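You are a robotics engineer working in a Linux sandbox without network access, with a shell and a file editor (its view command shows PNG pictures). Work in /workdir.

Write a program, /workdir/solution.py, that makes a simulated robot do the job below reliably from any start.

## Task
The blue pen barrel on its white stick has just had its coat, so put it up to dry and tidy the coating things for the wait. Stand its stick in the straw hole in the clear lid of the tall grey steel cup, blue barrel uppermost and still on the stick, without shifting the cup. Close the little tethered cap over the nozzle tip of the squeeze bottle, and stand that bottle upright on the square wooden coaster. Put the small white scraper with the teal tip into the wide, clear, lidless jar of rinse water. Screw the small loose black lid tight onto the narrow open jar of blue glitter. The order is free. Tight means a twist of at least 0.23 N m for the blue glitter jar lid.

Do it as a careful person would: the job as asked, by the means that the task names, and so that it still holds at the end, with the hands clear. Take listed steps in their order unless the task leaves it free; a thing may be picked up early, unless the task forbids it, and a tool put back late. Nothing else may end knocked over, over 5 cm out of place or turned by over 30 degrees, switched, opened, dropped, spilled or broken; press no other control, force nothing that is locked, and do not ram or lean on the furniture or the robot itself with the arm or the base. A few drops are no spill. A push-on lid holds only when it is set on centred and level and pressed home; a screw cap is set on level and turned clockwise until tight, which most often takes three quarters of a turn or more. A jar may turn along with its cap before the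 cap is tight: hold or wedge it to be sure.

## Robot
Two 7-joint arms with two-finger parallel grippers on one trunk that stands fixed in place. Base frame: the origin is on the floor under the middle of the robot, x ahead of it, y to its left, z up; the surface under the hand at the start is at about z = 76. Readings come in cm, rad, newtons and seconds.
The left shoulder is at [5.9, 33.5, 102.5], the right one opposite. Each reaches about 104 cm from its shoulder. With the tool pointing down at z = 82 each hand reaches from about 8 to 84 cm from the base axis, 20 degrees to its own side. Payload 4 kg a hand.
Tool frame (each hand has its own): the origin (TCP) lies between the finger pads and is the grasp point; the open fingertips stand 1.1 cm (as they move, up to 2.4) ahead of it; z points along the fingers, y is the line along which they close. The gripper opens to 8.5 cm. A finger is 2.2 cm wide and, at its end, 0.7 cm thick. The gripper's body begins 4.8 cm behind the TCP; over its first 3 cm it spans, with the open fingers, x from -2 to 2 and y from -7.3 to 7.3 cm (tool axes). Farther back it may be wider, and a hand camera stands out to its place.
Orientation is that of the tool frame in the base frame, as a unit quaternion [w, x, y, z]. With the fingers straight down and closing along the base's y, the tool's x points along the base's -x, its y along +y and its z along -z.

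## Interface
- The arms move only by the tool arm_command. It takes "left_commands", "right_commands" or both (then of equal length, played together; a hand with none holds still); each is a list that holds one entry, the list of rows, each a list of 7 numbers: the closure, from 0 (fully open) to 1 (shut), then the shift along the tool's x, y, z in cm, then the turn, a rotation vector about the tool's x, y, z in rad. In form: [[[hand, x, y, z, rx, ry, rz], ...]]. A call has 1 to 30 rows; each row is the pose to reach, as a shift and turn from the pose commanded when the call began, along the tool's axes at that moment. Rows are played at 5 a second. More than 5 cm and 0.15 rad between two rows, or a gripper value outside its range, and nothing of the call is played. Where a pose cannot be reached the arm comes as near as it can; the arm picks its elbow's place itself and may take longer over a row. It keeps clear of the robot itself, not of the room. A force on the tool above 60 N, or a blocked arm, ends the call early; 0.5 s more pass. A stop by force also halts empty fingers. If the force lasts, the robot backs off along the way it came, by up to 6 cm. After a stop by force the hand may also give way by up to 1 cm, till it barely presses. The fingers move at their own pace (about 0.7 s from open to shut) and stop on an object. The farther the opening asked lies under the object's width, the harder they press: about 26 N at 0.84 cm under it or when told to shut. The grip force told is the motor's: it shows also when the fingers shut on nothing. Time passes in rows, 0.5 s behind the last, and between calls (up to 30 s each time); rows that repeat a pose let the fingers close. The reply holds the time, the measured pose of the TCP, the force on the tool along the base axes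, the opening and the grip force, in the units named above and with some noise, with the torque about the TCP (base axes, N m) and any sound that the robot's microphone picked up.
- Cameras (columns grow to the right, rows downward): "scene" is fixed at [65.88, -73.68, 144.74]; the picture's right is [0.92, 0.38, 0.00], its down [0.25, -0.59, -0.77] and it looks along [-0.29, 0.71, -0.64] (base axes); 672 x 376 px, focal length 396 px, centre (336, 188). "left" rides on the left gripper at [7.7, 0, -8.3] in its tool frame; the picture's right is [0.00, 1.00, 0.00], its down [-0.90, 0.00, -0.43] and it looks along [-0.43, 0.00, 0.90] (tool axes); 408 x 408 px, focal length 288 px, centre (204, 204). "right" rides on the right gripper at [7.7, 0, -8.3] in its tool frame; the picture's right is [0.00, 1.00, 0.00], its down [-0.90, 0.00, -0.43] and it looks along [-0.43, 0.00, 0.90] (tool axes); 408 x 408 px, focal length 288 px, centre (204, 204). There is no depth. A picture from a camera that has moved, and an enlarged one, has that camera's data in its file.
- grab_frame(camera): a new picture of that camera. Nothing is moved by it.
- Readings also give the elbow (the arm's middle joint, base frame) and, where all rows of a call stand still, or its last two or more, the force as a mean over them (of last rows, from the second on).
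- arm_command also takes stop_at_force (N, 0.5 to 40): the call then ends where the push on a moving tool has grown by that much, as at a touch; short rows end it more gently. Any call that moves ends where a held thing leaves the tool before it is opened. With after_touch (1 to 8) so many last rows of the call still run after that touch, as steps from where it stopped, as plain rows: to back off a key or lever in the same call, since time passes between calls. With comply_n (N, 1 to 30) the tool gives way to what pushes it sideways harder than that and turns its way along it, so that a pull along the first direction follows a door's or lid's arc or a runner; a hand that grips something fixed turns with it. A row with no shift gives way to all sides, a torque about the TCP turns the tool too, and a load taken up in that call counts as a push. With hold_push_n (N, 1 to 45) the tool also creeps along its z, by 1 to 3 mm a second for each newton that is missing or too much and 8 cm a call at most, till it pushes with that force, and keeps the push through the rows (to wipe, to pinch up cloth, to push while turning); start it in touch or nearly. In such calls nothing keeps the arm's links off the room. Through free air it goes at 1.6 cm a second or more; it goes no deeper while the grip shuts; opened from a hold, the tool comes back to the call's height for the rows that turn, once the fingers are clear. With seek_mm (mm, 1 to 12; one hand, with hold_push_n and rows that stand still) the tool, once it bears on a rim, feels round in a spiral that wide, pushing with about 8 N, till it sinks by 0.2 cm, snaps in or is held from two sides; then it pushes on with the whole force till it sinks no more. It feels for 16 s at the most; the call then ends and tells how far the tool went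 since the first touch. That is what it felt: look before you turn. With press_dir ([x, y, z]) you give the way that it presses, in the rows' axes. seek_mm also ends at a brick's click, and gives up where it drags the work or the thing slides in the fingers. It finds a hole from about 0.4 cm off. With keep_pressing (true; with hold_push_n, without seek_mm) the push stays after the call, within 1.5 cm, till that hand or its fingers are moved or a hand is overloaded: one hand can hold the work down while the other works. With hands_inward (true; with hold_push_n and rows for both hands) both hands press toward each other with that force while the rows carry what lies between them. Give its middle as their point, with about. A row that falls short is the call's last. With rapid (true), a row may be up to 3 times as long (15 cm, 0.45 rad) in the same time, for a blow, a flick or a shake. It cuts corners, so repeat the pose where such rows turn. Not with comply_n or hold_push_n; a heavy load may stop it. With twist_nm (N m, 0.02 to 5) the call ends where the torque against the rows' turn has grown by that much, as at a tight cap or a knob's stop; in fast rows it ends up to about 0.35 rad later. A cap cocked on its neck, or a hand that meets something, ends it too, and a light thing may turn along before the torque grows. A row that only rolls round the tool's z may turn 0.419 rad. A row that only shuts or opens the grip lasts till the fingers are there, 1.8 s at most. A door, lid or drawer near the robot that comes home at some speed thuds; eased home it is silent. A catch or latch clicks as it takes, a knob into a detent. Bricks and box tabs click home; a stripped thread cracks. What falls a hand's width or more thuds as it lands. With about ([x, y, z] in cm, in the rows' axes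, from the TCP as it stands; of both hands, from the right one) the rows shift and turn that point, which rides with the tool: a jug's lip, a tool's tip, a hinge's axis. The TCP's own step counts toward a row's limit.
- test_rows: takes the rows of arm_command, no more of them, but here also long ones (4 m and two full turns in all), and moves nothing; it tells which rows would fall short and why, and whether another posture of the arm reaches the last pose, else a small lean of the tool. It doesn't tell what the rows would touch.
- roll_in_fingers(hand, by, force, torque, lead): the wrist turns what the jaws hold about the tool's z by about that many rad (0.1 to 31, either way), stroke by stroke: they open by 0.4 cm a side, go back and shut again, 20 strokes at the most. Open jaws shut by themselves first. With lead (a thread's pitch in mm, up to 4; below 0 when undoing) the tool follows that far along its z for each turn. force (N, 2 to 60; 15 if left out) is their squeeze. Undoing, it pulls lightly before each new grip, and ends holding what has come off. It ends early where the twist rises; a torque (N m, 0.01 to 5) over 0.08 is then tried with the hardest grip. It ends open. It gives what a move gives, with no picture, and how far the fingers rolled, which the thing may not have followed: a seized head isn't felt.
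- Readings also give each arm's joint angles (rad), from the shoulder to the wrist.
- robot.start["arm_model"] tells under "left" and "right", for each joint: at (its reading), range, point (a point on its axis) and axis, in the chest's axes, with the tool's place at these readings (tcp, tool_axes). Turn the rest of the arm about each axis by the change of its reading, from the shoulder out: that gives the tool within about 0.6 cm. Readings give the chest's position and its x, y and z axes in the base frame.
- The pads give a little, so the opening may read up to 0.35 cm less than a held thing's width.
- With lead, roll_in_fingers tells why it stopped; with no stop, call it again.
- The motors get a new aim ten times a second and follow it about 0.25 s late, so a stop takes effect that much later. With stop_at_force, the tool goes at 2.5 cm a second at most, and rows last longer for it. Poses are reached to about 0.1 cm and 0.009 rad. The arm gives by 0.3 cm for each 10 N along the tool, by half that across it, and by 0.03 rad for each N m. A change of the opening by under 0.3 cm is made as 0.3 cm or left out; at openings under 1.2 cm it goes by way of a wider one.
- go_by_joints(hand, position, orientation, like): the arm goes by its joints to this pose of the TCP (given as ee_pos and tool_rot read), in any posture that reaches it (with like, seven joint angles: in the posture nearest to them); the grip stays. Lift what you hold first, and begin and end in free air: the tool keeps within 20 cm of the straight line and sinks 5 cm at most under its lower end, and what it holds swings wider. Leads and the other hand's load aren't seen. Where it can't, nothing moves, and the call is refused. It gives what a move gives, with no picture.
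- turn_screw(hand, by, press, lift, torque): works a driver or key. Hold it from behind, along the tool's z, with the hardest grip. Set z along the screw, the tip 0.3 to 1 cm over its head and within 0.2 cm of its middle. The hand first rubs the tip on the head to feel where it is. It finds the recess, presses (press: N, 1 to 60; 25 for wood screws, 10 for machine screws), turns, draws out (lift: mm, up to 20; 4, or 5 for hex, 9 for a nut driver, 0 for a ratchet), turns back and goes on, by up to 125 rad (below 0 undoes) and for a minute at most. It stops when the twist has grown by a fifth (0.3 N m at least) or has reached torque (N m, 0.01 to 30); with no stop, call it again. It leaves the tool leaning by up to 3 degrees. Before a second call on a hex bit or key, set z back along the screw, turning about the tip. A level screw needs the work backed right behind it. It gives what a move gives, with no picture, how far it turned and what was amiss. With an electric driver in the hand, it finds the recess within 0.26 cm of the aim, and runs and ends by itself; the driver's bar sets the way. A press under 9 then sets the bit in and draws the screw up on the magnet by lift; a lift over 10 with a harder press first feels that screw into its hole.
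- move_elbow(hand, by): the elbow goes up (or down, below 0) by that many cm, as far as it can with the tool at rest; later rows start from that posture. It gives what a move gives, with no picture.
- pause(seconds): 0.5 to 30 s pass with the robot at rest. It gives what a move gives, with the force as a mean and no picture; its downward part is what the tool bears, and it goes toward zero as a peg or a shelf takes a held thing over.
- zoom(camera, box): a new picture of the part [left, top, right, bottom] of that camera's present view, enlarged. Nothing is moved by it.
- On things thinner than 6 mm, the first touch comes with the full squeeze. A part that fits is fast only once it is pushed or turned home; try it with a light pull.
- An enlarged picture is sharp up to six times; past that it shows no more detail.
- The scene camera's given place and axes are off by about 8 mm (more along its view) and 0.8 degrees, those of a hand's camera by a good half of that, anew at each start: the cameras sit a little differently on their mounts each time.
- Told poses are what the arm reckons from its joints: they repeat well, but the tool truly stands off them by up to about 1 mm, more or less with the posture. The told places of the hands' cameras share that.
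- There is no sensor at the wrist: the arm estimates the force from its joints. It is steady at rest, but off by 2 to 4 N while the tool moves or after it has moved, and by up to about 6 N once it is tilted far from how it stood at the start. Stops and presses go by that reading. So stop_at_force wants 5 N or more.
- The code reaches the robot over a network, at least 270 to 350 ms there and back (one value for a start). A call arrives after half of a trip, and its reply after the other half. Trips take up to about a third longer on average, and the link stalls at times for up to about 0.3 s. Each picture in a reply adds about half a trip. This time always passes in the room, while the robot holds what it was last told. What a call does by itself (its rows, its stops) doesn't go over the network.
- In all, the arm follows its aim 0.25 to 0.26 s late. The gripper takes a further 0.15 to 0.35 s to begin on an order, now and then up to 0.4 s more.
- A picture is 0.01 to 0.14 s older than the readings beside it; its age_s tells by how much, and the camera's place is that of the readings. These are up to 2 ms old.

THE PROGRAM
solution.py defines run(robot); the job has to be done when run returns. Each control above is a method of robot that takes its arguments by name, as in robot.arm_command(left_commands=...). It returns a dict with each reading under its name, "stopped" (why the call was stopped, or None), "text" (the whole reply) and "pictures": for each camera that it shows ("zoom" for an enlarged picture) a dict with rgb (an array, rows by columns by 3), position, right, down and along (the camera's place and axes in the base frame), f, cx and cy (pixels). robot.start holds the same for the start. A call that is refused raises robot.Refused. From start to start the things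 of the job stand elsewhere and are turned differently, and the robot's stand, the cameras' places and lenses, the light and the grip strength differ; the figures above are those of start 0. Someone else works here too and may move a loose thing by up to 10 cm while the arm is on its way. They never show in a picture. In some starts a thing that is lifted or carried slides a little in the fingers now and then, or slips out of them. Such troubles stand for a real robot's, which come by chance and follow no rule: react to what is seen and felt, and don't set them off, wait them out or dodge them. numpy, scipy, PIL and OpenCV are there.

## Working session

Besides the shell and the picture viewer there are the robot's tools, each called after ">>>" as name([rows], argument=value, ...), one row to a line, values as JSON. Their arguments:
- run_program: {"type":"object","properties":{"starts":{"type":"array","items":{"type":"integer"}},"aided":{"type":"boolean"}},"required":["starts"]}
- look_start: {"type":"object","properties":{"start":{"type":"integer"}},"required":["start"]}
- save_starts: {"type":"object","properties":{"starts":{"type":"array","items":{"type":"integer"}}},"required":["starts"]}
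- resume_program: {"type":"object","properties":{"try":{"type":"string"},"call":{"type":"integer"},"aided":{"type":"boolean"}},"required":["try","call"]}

Start 0 reads:
clock: 0.0
left_ee_pos: [42.85, 16.67, 111.52]
left_tool_rot: [0.0, 0.0, 1.0, -0.002]
left_wrist_force: [0.0, 0.0, 0.0]
left_ft_torque: [0.0, 0.0, 0.0]
left_gripper_width: 8.52
left_finger_force: 0.0
left_joint angles: [-0.22, 0.323, -0.904, 1.374, 0.25, 1.56, 2.482]
left_elbow: [18.4, 36.6, 142.5]
right_ee_pos: [35.31, -12.97, 115.4]
right_tool_rot: [0.0, 0.0, 1.0, 0.0]
right_wrist_force: [0.0, 0.0, 0.0]
right_ft_torque: [0.0, 0.0, 0.0]
right_gripper_width: 8.52
right_finger_force: 0.1
right_joint angles: [0.365, 0.11, -0.267, 1.401, 0.03, 1.635, 2.513]
right_elbow: [10.29, -31.89, 144.32]
chest position: [-0.01, -0.0, 102.48]
chest axes: [[1.0, -0.0002, 0.0], [0.0002, 1.0, 0.0], [0.0, 0.0, 1.0]]
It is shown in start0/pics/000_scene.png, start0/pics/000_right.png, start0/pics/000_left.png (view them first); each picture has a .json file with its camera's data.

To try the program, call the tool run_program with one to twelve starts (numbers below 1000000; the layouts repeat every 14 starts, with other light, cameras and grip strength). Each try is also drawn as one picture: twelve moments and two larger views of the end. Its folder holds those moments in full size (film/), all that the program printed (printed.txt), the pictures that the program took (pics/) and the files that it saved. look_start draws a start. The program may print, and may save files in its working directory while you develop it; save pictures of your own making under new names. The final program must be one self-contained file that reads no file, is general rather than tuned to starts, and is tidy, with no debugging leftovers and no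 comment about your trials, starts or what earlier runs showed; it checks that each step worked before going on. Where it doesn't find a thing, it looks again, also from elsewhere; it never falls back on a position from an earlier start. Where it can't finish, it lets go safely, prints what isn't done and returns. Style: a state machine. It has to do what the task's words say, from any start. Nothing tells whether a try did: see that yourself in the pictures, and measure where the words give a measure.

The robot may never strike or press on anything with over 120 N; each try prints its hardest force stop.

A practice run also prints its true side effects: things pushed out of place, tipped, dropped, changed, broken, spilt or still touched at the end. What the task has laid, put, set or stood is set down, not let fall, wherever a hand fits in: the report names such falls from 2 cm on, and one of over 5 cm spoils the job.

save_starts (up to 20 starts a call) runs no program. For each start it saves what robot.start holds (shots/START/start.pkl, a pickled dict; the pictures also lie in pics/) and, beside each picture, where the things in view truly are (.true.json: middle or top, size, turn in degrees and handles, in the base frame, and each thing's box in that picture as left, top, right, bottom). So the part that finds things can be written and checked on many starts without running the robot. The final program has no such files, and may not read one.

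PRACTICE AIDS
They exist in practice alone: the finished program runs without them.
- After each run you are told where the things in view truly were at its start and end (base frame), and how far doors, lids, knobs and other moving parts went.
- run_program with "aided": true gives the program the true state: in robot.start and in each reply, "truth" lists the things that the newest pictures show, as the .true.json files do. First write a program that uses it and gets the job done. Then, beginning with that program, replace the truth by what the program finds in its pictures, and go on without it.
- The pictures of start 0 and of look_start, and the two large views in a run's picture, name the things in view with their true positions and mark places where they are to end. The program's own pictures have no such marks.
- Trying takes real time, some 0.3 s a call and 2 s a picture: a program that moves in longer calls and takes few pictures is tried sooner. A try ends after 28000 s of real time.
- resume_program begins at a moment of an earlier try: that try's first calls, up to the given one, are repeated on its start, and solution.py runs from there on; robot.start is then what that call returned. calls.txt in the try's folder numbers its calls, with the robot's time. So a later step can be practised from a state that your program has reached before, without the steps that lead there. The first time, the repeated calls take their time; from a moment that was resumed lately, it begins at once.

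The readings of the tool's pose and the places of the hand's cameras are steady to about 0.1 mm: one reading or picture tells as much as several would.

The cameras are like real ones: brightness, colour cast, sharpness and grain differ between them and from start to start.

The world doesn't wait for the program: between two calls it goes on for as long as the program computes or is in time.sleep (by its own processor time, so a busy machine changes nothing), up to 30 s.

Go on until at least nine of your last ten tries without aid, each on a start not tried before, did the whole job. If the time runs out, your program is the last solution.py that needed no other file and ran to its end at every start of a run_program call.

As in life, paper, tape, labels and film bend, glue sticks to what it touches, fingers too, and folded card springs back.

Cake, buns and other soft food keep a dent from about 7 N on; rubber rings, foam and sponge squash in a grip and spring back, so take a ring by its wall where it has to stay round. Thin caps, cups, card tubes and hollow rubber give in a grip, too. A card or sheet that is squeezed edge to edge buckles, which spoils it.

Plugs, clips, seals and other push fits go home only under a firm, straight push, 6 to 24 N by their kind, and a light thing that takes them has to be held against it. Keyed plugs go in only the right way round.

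```bash
cd /workdir && ls -laR . | head -50 && cat start0/pics/*.json; nproc; free -g; python3 -c "import numpy, scipy, cv2, PIL; print(numpy.__version__, scipy.__version__, cv2.__version__, PIL.__version__)"; python3 --version; pip list 2>/dev/null
```

```text
.:
total 16
drwxr-xr-x  4 agent agent 4096 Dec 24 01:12 .
drwxr-xr-x 22 root  root  4096 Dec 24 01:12 ..
drwxr-xr-x  2 agent agent 4096 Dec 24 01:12 pics
drwxr-xr-x  3 agent agent 4096 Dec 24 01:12 start0

./pics:
total 8
drwxr-xr-x 2 agent agent 4096 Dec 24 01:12 .
drwxr-xr-x 4 agent agent 4096 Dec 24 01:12 ..

./start0:
total 12
drwxr-xr-x 3 agent agent 4096 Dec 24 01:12 .
drwxr-xr-x 4 agent agent 4096 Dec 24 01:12 ..
drwxr-xr-x 2 agent agent 4096 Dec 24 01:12 pics

./start0/pics:
total 900
drwxr-xr-x 2 agent agent   4096 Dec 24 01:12 .
drwxr-xr-x 3 agent agent   4096 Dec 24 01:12 ..
-rw-r--r-- 1 agent agent    193 Jan  1  1970 000_left.json
-rw-r--r-- 1 agent agent 255572 Jan  1  1970 000_left.png
-rw-r--r-- 1 agent agent    192 Jan  1  1970 000_right.json
-rw-r--r-- 1 agent agent 267795 Jan  1  1970 000_right.png
-rw-r--r-- 1 agent agent    195 Jan  1  1970 000_scene.json
-rw-r--r-- 1 agent agent 369043 Jan  1  1970 000_scene.png
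{"position": [35.1, 16.77, 119.85], "right": [0.0015, 1.0, -0.0034], "down": [0.9021, 0.0002, 0.4314], "along": [0.4314, -0.0037, -0.9021], "f": 287.8, "cx": 204.0, "cy": 204.0, "age_s": 0.027}{"position": [27.66, -12.94, 123.76], "right": [0.0011, 1.0, -0.0], "down": [0.9023, -0.001, 0.4312], "along": [0.4312, -0.0006, -0.9023], "f": 287.8, "cx": 204.0, "cy": 204.0, "age_s": 0.031}{"position": [65.88, -73.68, 144.74], "right": [0.9239, 0.3827, 0.0], "down": [0.2456, -0.5928, -0.767], "along": [-0.2935, 0.7086, -0.6417], "f": 396.3, "cx": 336.0, "cy": 188.0, "age_s": 0.053}2
               total        used        free      shared  buff/cache   available
Mem:               3           0           3           0           0           3
Swap:              0           0           0
2.3.5 1.16.1 4.12.0 12.3.0
Python 3.13.15
```

View /workdir/start0/pics/000_scene.png

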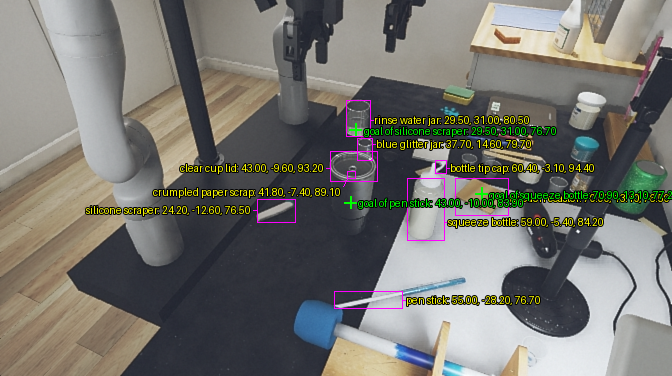

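View /workdir/start0/pics/000_right.png

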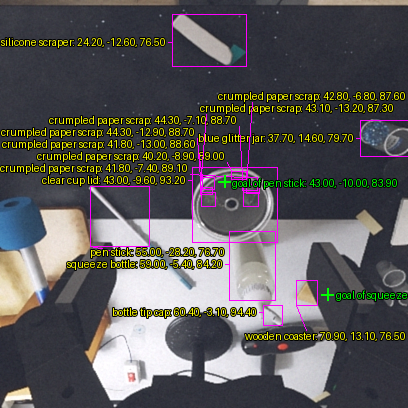

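View /workdir/start0/pics/000_left.png

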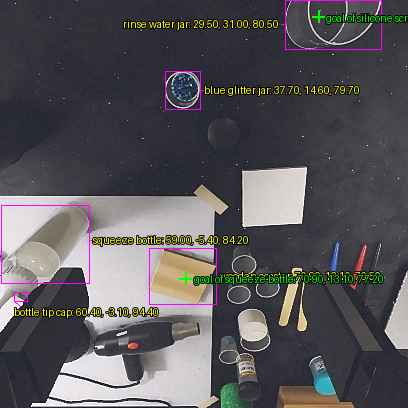

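>>> save_starts(starts=[0,1,2,3,4,5,6,7,8,9,10,11,12,13])

```text
shots/0: start.pkl, pics/000_scene.true.json, pics/000_right.true.json, pics/000_left.true.json
shots/1: start.pkl, pics/000_scene.true.json, pics/000_right.true.json, pics/000_left.true.json
shots/2: start.pkl, pics/000_scene.true.json, pics/000_right.true.json, pics/000_left.true.json
shots/3: start.pkl, pics/000_scene.true.json, pics/000_right.true.json, pics/000_left.true.json
shots/4: start.pkl, pics/000_scene.true.json, pics/000_right.true.json, pics/000_left.true.json
shots/5: start.pkl, pics/000_scene.true.json, pics/000_right.true.json, pics/000_left.true.json
shots/6: start.pkl, pics/000_scene.true.json, pics/000_right.true.json, pics/000_left.true.json
shots/7: start.pkl, pics/000_scene.true.json, pics/000_right.true.json, pics/000_left.true.json
shots/8: start.pkl, pics/000_scene.true.json, pics/000_right.true.json, pics/000_left.true.json
shots/9: start.pkl, pics/000_scene.true.json, pics/000_right.true.json, pics/000_left.true.json
shots/10: start.pkl, pics/000_scene.true.json, pics/000_right.true.json, pics/000_left.true.json
shots/11: start.pkl, pics/000_scene.true.json, pics/000_right.true.json, pics/000_left.true.json
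shots/12: start.pkl, pics/000_scene.true.json, pics/000_right.true.json, pics/000_left.true.json
shots/13: start.pkl, pics/000_scene.true.json, pics/000_right.true.json, pics/000_left.true.json
```

```bash
cd /workdir && ls -la shots/0 shots/0/pics && for f in shots/0/pics/*.true.json; do echo $f; cat $f; echo; done; python3 -c "
import pickle
d=pickle.load(open('shots/0/start.pkl','rb'))
for k,v in d.items():
    if k=='pictures':
        for c,p in v.items(): print(c,{a:(b if a!='rgb' else b.shape) for a,b in p.items()})
    else: print(k,':',v)
"
```

```text
shots/0:
total 1736
drwxr-xr-x  3 agent agent    4096 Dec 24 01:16 .
drwxr-xr-x 16 agent agent    4096 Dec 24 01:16 ..
drwxr-xr-x  2 agent agent    4096 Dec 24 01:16 pics
-rw-r--r--  1 agent agent 1761482 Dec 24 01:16 start.pkl

shots/0/pics:
total 904
drwxr-xr-x 2 agent agent   4096 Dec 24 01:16 .
drwxr-xr-x 3 agent agent   4096 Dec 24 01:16 ..
-rw-r--r-- 1 agent agent    193 Jan  1  1970 000_left.json
-rw-r--r-- 1 agent agent 258258 Jan  1  1970 000_left.png
-rw-r--r-- 1 agent agent   2437 Jan  1  1970 000_left.true.json
-rw-r--r-- 1 agent agent    192 Jan  1  1970 000_right.json
-rw-r--r-- 1 agent agent 258769 Jan  1  1970 000_right.png
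-rw-r--r-- 1 agent agent   2704 Jan  1  1970 000_right.true.json
-rw-r--r-- 1 agent agent    195 Jan  1  1970 000_scene.json
-rw-r--r-- 1 agent agent 364647 Jan  1  1970 000_scene.png
-rw-r--r-- 1 agent agent   2562 Jan  1  1970 000_scene.true.json
shots/0/pics/000_left.true.json
{"time_s": 0.0, "things": [{"name": "bottle tip cap", "centre": [60.4, -3.1, 94.4], "handles": [[60.5, -2.9, 94.9]], "moves": "turns", "axis": [-0.86, 0.51, 0.0], "pivot": [59.4, -4.7, 93.3], "now": 72.0, "shut_open": [0.0, 100.0], "box": [14, 292, 27, 301]}, {"name": "squeeze bottle", "centre": [59.0, -5.4, 84.2], "size": [6.1, 6.1, 16.2], "yaw": -107.0, "tilt": 0, "foot_top_z": [76.1, 92.3], "box": [1, 205, 89, 283]}, {"name": "wooden coaster", "centre": [70.9, 13.1, 76.5], "size": [10.0, 10.0, 0.8], "yaw": 70.0, "tilt": 0, "foot_top_z": [76.1, 76.9], "box": [149, 248, 216, 304]}, {"name": "silicone scraper", "centre": [24.2, -12.6, 76.5], "size": [10.8, 3.9, 1.0], "yaw": 53.0, "tilt": 0, "foot_top_z": [76.0, 77.0]}, {"name": "rinse water jar", "centre": [29.5, 31.0, 80.5], "size": [7.2, 7.2, 9.0], "yaw": -160.0, "tilt": 0, "foot_top_z": [76.0, 85.0], "box": [285, 0, 381, 49]}, {"name": "blue glitter jar", "centre": [37.7, 14.6, 79.7], "size": [4.0, 4.0, 7.5], "yaw": 123.0, "tilt": 0, "foot_top_z": [76.0, 83.5], "box": [165, 71, 200, 109]}, {"name": "pen stick", "centre": [55.0, -28.2, 76.7], "size": [0.7, 0.7, 19.0], "yaw": 127.0, "tilt": 90, "foot_top_z": [76.4, 77.1]}, {"name": "drying cup straw hole", "top": [43.0, -10.0, 83.9], "size": [1.2, 1.2], "yaw": -90.0}, {"name": "clear cup lid", "centre": [43.0, -9.6, 93.2], "size": [10.5, 9.6, 1.8], "yaw": -90.0, "tilt": 0, "foot_top_z": [92.3, 94.0]}, {"name": "crumpled paper scrap", "centre": [40.2, -8.9, 89.0], "size": [1.9, 1.9, 1.9], "yaw":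 -51.0, "tilt": 114, "foot_top_z": [87.7, 90.3]}, {"name": "crumpled paper scrap", "centre": [41.8, -13.0, 88.6], "size": [2.0, 1.9, 1.9], "yaw": -119.0, "tilt": 120, "foot_top_z": [87.2, 90.1]}, {"name": "crumpled paper scrap", "centre": [41.8, -7.4, 89.1], "size": [2.0, 1.9, 2.0], "yaw": 116.0, "tilt": 19, "foot_top_z": [87.7, 90.5]}, {"name": "crumpled paper scrap", "centre": [44.3, -12.9, 88.7], "size": [1.9, 1.9, 1.9], "yaw": -26.0, "tilt": 123, "foot_top_z": [87.1, 90.4]}, {"name": "crumpled paper scrap", "centre": [44.3, -7.1, 88.7], "size": [1.9, 1.9, 2.0], "yaw": -142.0, "tilt": 108, "foot_top_z": [87.2, 90.2]}, {"name": "crumpled paper scrap", "centre": [43.1, -13.2, 87.3], "size": [2.0, 1.9, 1.9], "yaw": 100.0, "tilt": 51, "foot_top_z": [85.8, 88.8]}, {"name": "crumpled paper scrap", "centre": [42.8, -6.8, 87.6], "size": [1.9, 1.9, 2.0], "yaw": 100.0, "tilt": 118, "foot_top_z": [85.9, 89.2]}]}
shots/0/pics/000_right.true.json
{"time_s": 0.0, "things": [{"name": "bottle tip cap", "centre": [60.4, -3.1, 94.4], "handles": [[60.5, -2.9, 94.9]], "moves": "turns", "axis": [-0.86, 0.51, 0.0], "pivot": [59.4, -4.7, 93.3], "now": 72.0, "shut_open": [0.0, 100.0], "box": [263, 305, 282, 325]}, {"name": "squeeze bottle", "centre": [59.0, -5.4, 84.2], "size": [6.1, 6.1, 16.2], "yaw": -107.0, "tilt": 0, "foot_top_z": [76.1, 92.3], "box": [229, 231, 275, 300]}, {"name": "wooden coaster", "centre": [70.9, 13.1, 76.5], "size": [10.0, 10.0, 0.8], "yaw": 70.0, "tilt": 0, "foot_top_z": [76.1, 76.9], "box": [296, 280, 317, 305]}, {"name": "silicone scraper", "centre": [24.2, -12.6, 76.5], "size": [10.8, 3.9, 1.0], "yaw": 53.0, "tilt": 0, "foot_top_z": [76.0, 77.0], "box": [172, 14, 246, 66]}, {"name": "rinse water jar", "centre": [29.5, 31.0, 80.5], "size": [7.2, 7.2, 9.0], "yaw":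 -160.0, "tilt": 0, "foot_top_z": [76.0, 85.0]}, {"name": "blue glitter jar", "centre": [37.7, 14.6, 79.7], "size": [4.0, 4.0, 7.5], "yaw": 123.0, "tilt": 0, "foot_top_z": [76.0, 83.5], "box": [360, 120, 408, 156]}, {"name": "pen stick", "centre": [55.0, -28.2, 76.7], "size": [0.7, 0.7, 19.0], "yaw": 127.0, "tilt": 90, "foot_top_z": [76.4, 77.1], "box": [90, 186, 149, 246]}, {"name": "drying cup straw hole", "top": [43.0, -10.0, 83.9], "size": [1.2, 1.2], "yaw": -90.0}, {"name": "clear cup lid", "centre": [43.0, -9.6, 93.2], "size": [10.5, 9.6, 1.8], "yaw": -90.0, "tilt": 0, "foot_top_z": [92.3, 94.0], "box": [192, 167, 277, 242]}, {"name": "crumpled paper scrap", "centre": [40.2, -8.9, 89.0], "size": [1.9, 1.9, 1.9], "yaw": -51.0, "tilt": 114, "foot_top_z": [87.7, 90.3], "box": [231, 171, 246, 179]}, {"name": "crumpled paper scrap", "centre": [41.8, -13.0, 88.6], "size": [2.0, 1.9, 1.9], "yaw": -119.0, "tilt": 120, "foot_top_z": [87.2, 90.1], "box": [202, 177, 214, 189]}, {"name": "crumpled paper scrap", "centre": [41.8, -7.4, 89.1], "size": [2.0, 1.9, 2.0], "yaw": 116.0, "tilt": 19, "foot_top_z": [87.7, 90.5], "box": [242, 177, 257, 190]}, {"name": "crumpled paper scrap", "centre": [44.3, -12.9, 88.7], "size": [1.9, 1.9, 1.9], "yaw": -26.0, "tilt": 123, "foot_top_z": [87.1, 90.4], "box": [201, 192, 215, 206]}, {"name": "crumpled paper scrap", "centre": [44.3, -7.1, 88.7], "size": [1.9, 1.9, 2.0], "yaw": -142.0, "tilt": 108, "foot_top_z": [87.2, 90.2], "box": [243, 192, 258, 206]}, {"name": "crumpled paper scrap", "centre": [43.1, -13.2, 87.3], "size": [2.0, 1.9, 1.9], "yaw": 100.0, "tilt": 51, "foot_top_z": [85.8, 88.8], "box": [200, 187, 212, 194]}, {"name": "crumpled paper scrap", "centre": [42.8, -6.8, 87.6], "size": [1.9, 1.9, 2.0], "yaw": 100.0, "tilt": 118, "foot_top_z":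 [85.9, 89.2], "box": [246, 184, 259, 193]}]}
shots/0/pics/000_scene.true.json
{"time_s": 0.0, "things": [{"name": "bottle tip cap", "centre": [60.4, -3.1, 94.4], "handles": [[60.5, -2.9, 94.9]], "moves": "turns", "axis": [-0.86, 0.51, 0.0], "pivot": [59.4, -4.7, 93.3], "now": 72.0, "shut_open": [0.0, 100.0], "box": [435, 160, 446, 173]}, {"name": "squeeze bottle", "centre": [59.0, -5.4, 84.2], "size": [6.1, 6.1, 16.2], "yaw": -107.0, "tilt": 0, "foot_top_z": [76.1, 92.3], "box": [407, 178, 444, 240]}, {"name": "wooden coaster", "centre": [70.9, 13.1, 76.5], "size": [10.0, 10.0, 0.8], "yaw": 70.0, "tilt": 0, "foot_top_z": [76.1, 76.9], "box": [455, 178, 508, 215]}, {"name": "silicone scraper", "centre": [24.2, -12.6, 76.5], "size": [10.8, 3.9, 1.0], "yaw": 53.0, "tilt": 0, "foot_top_z": [76.0, 77.0], "box": [257, 199, 295, 222]}, {"name": "rinse water jar", "centre": [29.5, 31.0, 80.5], "size": [7.2, 7.2, 9.0], "yaw": -160.0, "tilt": 0, "foot_top_z": [76.0, 85.0], "box": [346, 100, 370, 136]}, {"name": "blue glitter jar", "centre": [37.7, 14.6, 79.7], "size": [4.0, 4.0, 7.5], "yaw": 123.0, "tilt": 0, "foot_top_z": [76.0, 83.5], "box": [357, 138, 372, 160]}, {"name": "pen stick", "centre": [55.0, -28.2, 76.7], "size": [0.7, 0.7, 19.0], "yaw": 127.0, "tilt": 90, "foot_top_z": [76.4, 77.1], "box": [334, 291, 402, 308]}, {"name": "drying cup straw hole", "top": [43.0, -10.0, 83.9], "size": [1.2, 1.2], "yaw": -90.0}, {"name": "clear cup lid", "centre": [43.0, -9.6, 93.2], "size": [10.5, 9.6, 1.8], "yaw": -90.0, "tilt": 0, "foot_top_z": [92.3, 94.0], "box": [330, 151, 377, 181]}, {"name": "crumpled paper scrap", "centre": [40.2, -8.9, 89.0], "size": [1.9, 1.9, 1.9], "yaw": -51.0, "tilt": 114, "foot_top_z": [87.7, 90.3]}, {"name": "crumpled paper scrap", "centre": [41.8, -13.0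, 88.6], "size": [2.0, 1.9, 1.9], "yaw": -119.0, "tilt": 120, "foot_top_z": [87.2, 90.1]}, {"name": "crumpled paper scrap", "centre": [41.8, -7.4, 89.1], "size": [2.0, 1.9, 2.0], "yaw": 116.0, "tilt": 19, "foot_top_z": [87.7, 90.5], "box": [347, 171, 355, 178]}, {"name": "crumpled paper scrap", "centre": [44.3, -12.9, 88.7], "size": [1.9, 1.9, 1.9], "yaw": -26.0, "tilt": 123, "foot_top_z": [87.1, 90.4]}, {"name": "crumpled paper scrap", "centre": [44.3, -7.1, 88.7], "size": [1.9, 1.9, 2.0], "yaw": -142.0, "tilt": 108, "foot_top_z": [87.2, 90.2]}, {"name": "crumpled paper scrap", "centre": [43.1, -13.2, 87.3], "size": [2.0, 1.9, 1.9], "yaw": 100.0, "tilt": 51, "foot_top_z": [85.8, 88.8]}, {"name": "crumpled paper scrap", "centre": [42.8, -6.8, 87.6], "size": [1.9, 1.9, 2.0], "yaw": 100.0, "tilt": 118, "foot_top_z": [85.9, 89.2]}]}
stopped : None
text : clock: 0.0
left_ee_pos: [42.85, 16.67, 111.52]
left_tool_rot: [0.0, 0.0, 1.0, -0.002]
left_wrist_force: [0.0, 0.0, 0.0]
left_ft_torque: [0.0, 0.0, 0.0]
left_gripper_width: 8.52
left_finger_force: 0.0
left_joint angles: [-0.22, 0.323, -0.904, 1.374, 0.25, 1.56, 2.482]
left_elbow: [18.4, 36.6, 142.5]
right_ee_pos: [35.31, -12.97, 115.4]
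right_tool_rot: [0.0, 0.0, 1.0, 0.0]
right_wrist_force: [0.0, 0.0, 0.0]
right_ft_torque: [0.0, 0.0, 0.0]
right_gripper_width: 8.52
right_finger_force: 0.1
right_joint angles: [0.365, 0.11, -0.267, 1.401, 0.03, 1.635, 2.513]
right_elbow: [10.29, -31.89, 144.32]
chest position: [-0.01, -0.0, 102.48]
chest axes: [[1.0, -0.0002, 0.0], [0.0002, 1.0, 0.0], [0.0, 0.0, 1.0]]
clock : 0.0
left_ee_pos : [42.85, 16.67, 111.52]
left_tool_rot : [0.0, 0.0, 1.0, -0.002]
left_wrist_force : [0.0, 0.0, 0.0]
left_ft_torque : [0.0, 0.0, 0.0]
left_gripper_width : 8.52
left_finger_force : 0.0
left_joint angles : [-0.22, 0.323, -0.904, 1.374, 0.25, 1.56, 2.482]
left_elbow : [18.4, 36.6, 142.5]
right_ee_pos : [35.31, -12.97, 115.4]
right_tool_rot : [0.0, 0.0, 1.0, 0.0]
right_wrist_force : [0.0, 0.0, 0.0]
right_ft_torque : [0.0, 0.0, 0.0]
right_gripper_width : 8.52
right_finger_force : 0.1
right_joint angles : [0.365, 0.11, -0.267, 1.401, 0.03, 1.635, 2.513]
right_elbow : [10.29, -31.89, 144.32]
chest position : [-0.01, -0.0, 102.48]
chest axes : [[1.0, -0.0002, 0.0], [0.0002, 1.0, 0.0], [0.0, 0.0, 1.0]]
scene {'position': array([ 65.88, -73.68, 144.74]), 'right': array([0.9239, 0.3827, 0.    ]), 'down': array([ 0.2456, -0.5928, -0.767 ]), 'along': array([-0.2935,  0.7086, -0.6417]), 'f': 396.3, 'cx': 336.0, 'cy': 188.0, 'age_s': 0.053, 'rgb': (376, 672, 3)}
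right {'position': array([ 27.66, -12.94, 123.76]), 'right': array([ 0.0011,  1.    , -0.    ]), 'down': array([ 0.9023, -0.001 ,  0.4312]), 'along': array([ 4.312e-01, -6.000e-04, -9.023e-01]), 'f': 287.8, 'cx': 204.0, 'cy': 204.0, 'age_s': 0.031, 'rgb': (408, 408, 3)}
left {'position': array([ 35.1 ,  16.77, 119.85]), 'right': array([ 0.0015,  1.    , -0.0034]), 'down': array([9.021e-01, 2.000e-04, 4.314e-01]), 'along': array([ 0.4314, -0.0037, -0.9021]), 'f': 287.8, 'cx': 204.0, 'cy': 204.0, 'age_s': 0.027, 'rgb': (408, 408, 3)}
arm_model : {'left': {'at': [-0.21939, 0.32271, -0.90338, 1.3741, 0.24958, 1.56102, 2.48221], 'range': [[-3.05433, 3.05433], [-2.19911, 2.19911], [-3.05433, 3.05433], [0.03491, 2.53073], [-3.05433, 3.05433], [-2.04204, 2.04204], [-3.05433, 3.05433]], 'point': [[6.0, 33.0, -12.84], [5.88, 33.52, 0.0], [12.25, 35.6, 19.95], [18.39, 36.56, 40.06], [34.48, 23.3, 40.07], [42.84, 16.79, 40.0], [42.84, 16.72, 23.25]], 'axis': [[0.0, 0.0, -1.0], [-0.2176, 0.976, 0.0], [0.3095, 0.069, 0.9484], [0.5923, 0.7663, -0.249], [0.79, -0.613, -0.0072], [0.613, 0.7901, -0.0021], [0.0007, -0.0032, -1.0]], 'slides': [False, False, False, False, False, False, False], 'tcp': [42.85, 16.67, 9.05], 'tool_axes': [[-1.0, 0.0006, -0.0007], [0.0006, 1.0, -0.0032], [0.0007, -0.0032, -1.0]]}, 'right': {'at': [0.3646, 0.10926, -0.26686, 1.40098, 0.02897, 1.63502, 2.51327], 'range': [[-3.05433, 3.05433], [-2.19911, 2.19911], [-3.05433, 3.05433], [0.03491, 2.53073], [-3.05433, 3.05433], [-2.04204, 2.04204], [-3.05433, 3.05433]], 'point': [[6.0, -33.0, -12.84], [6.19, -33.5, 0.0], [8.56, -33.28, 20.91], [10.33, -31.95, 41.84], [26.78, -19.21, 43.2], [35.33, -12.98, 43.88], [35.32, -12.97, 27.14]], 'axis': [[0.0, 0.0, 1.0], [-0.3566, 0.9343, 0.0], [-0.1018, -0.0389, -0.994], [-0.5889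, 0.8077, 0.0287], [-0.8075, -0.5864, -0.0643], [-0.5876, 0.8092, -0.0002], [-0.0003, 0.0, 1.0]], 'slides': [False, False, False, False, False, False, False], 'tcp': [35.32, -12.97, 12.93], 'tool_axes': [[-1.0, 0.0003, -0.0003], [0.0003, 1.0, 0.0], [0.0003, 0.0, -1.0]]}}
```

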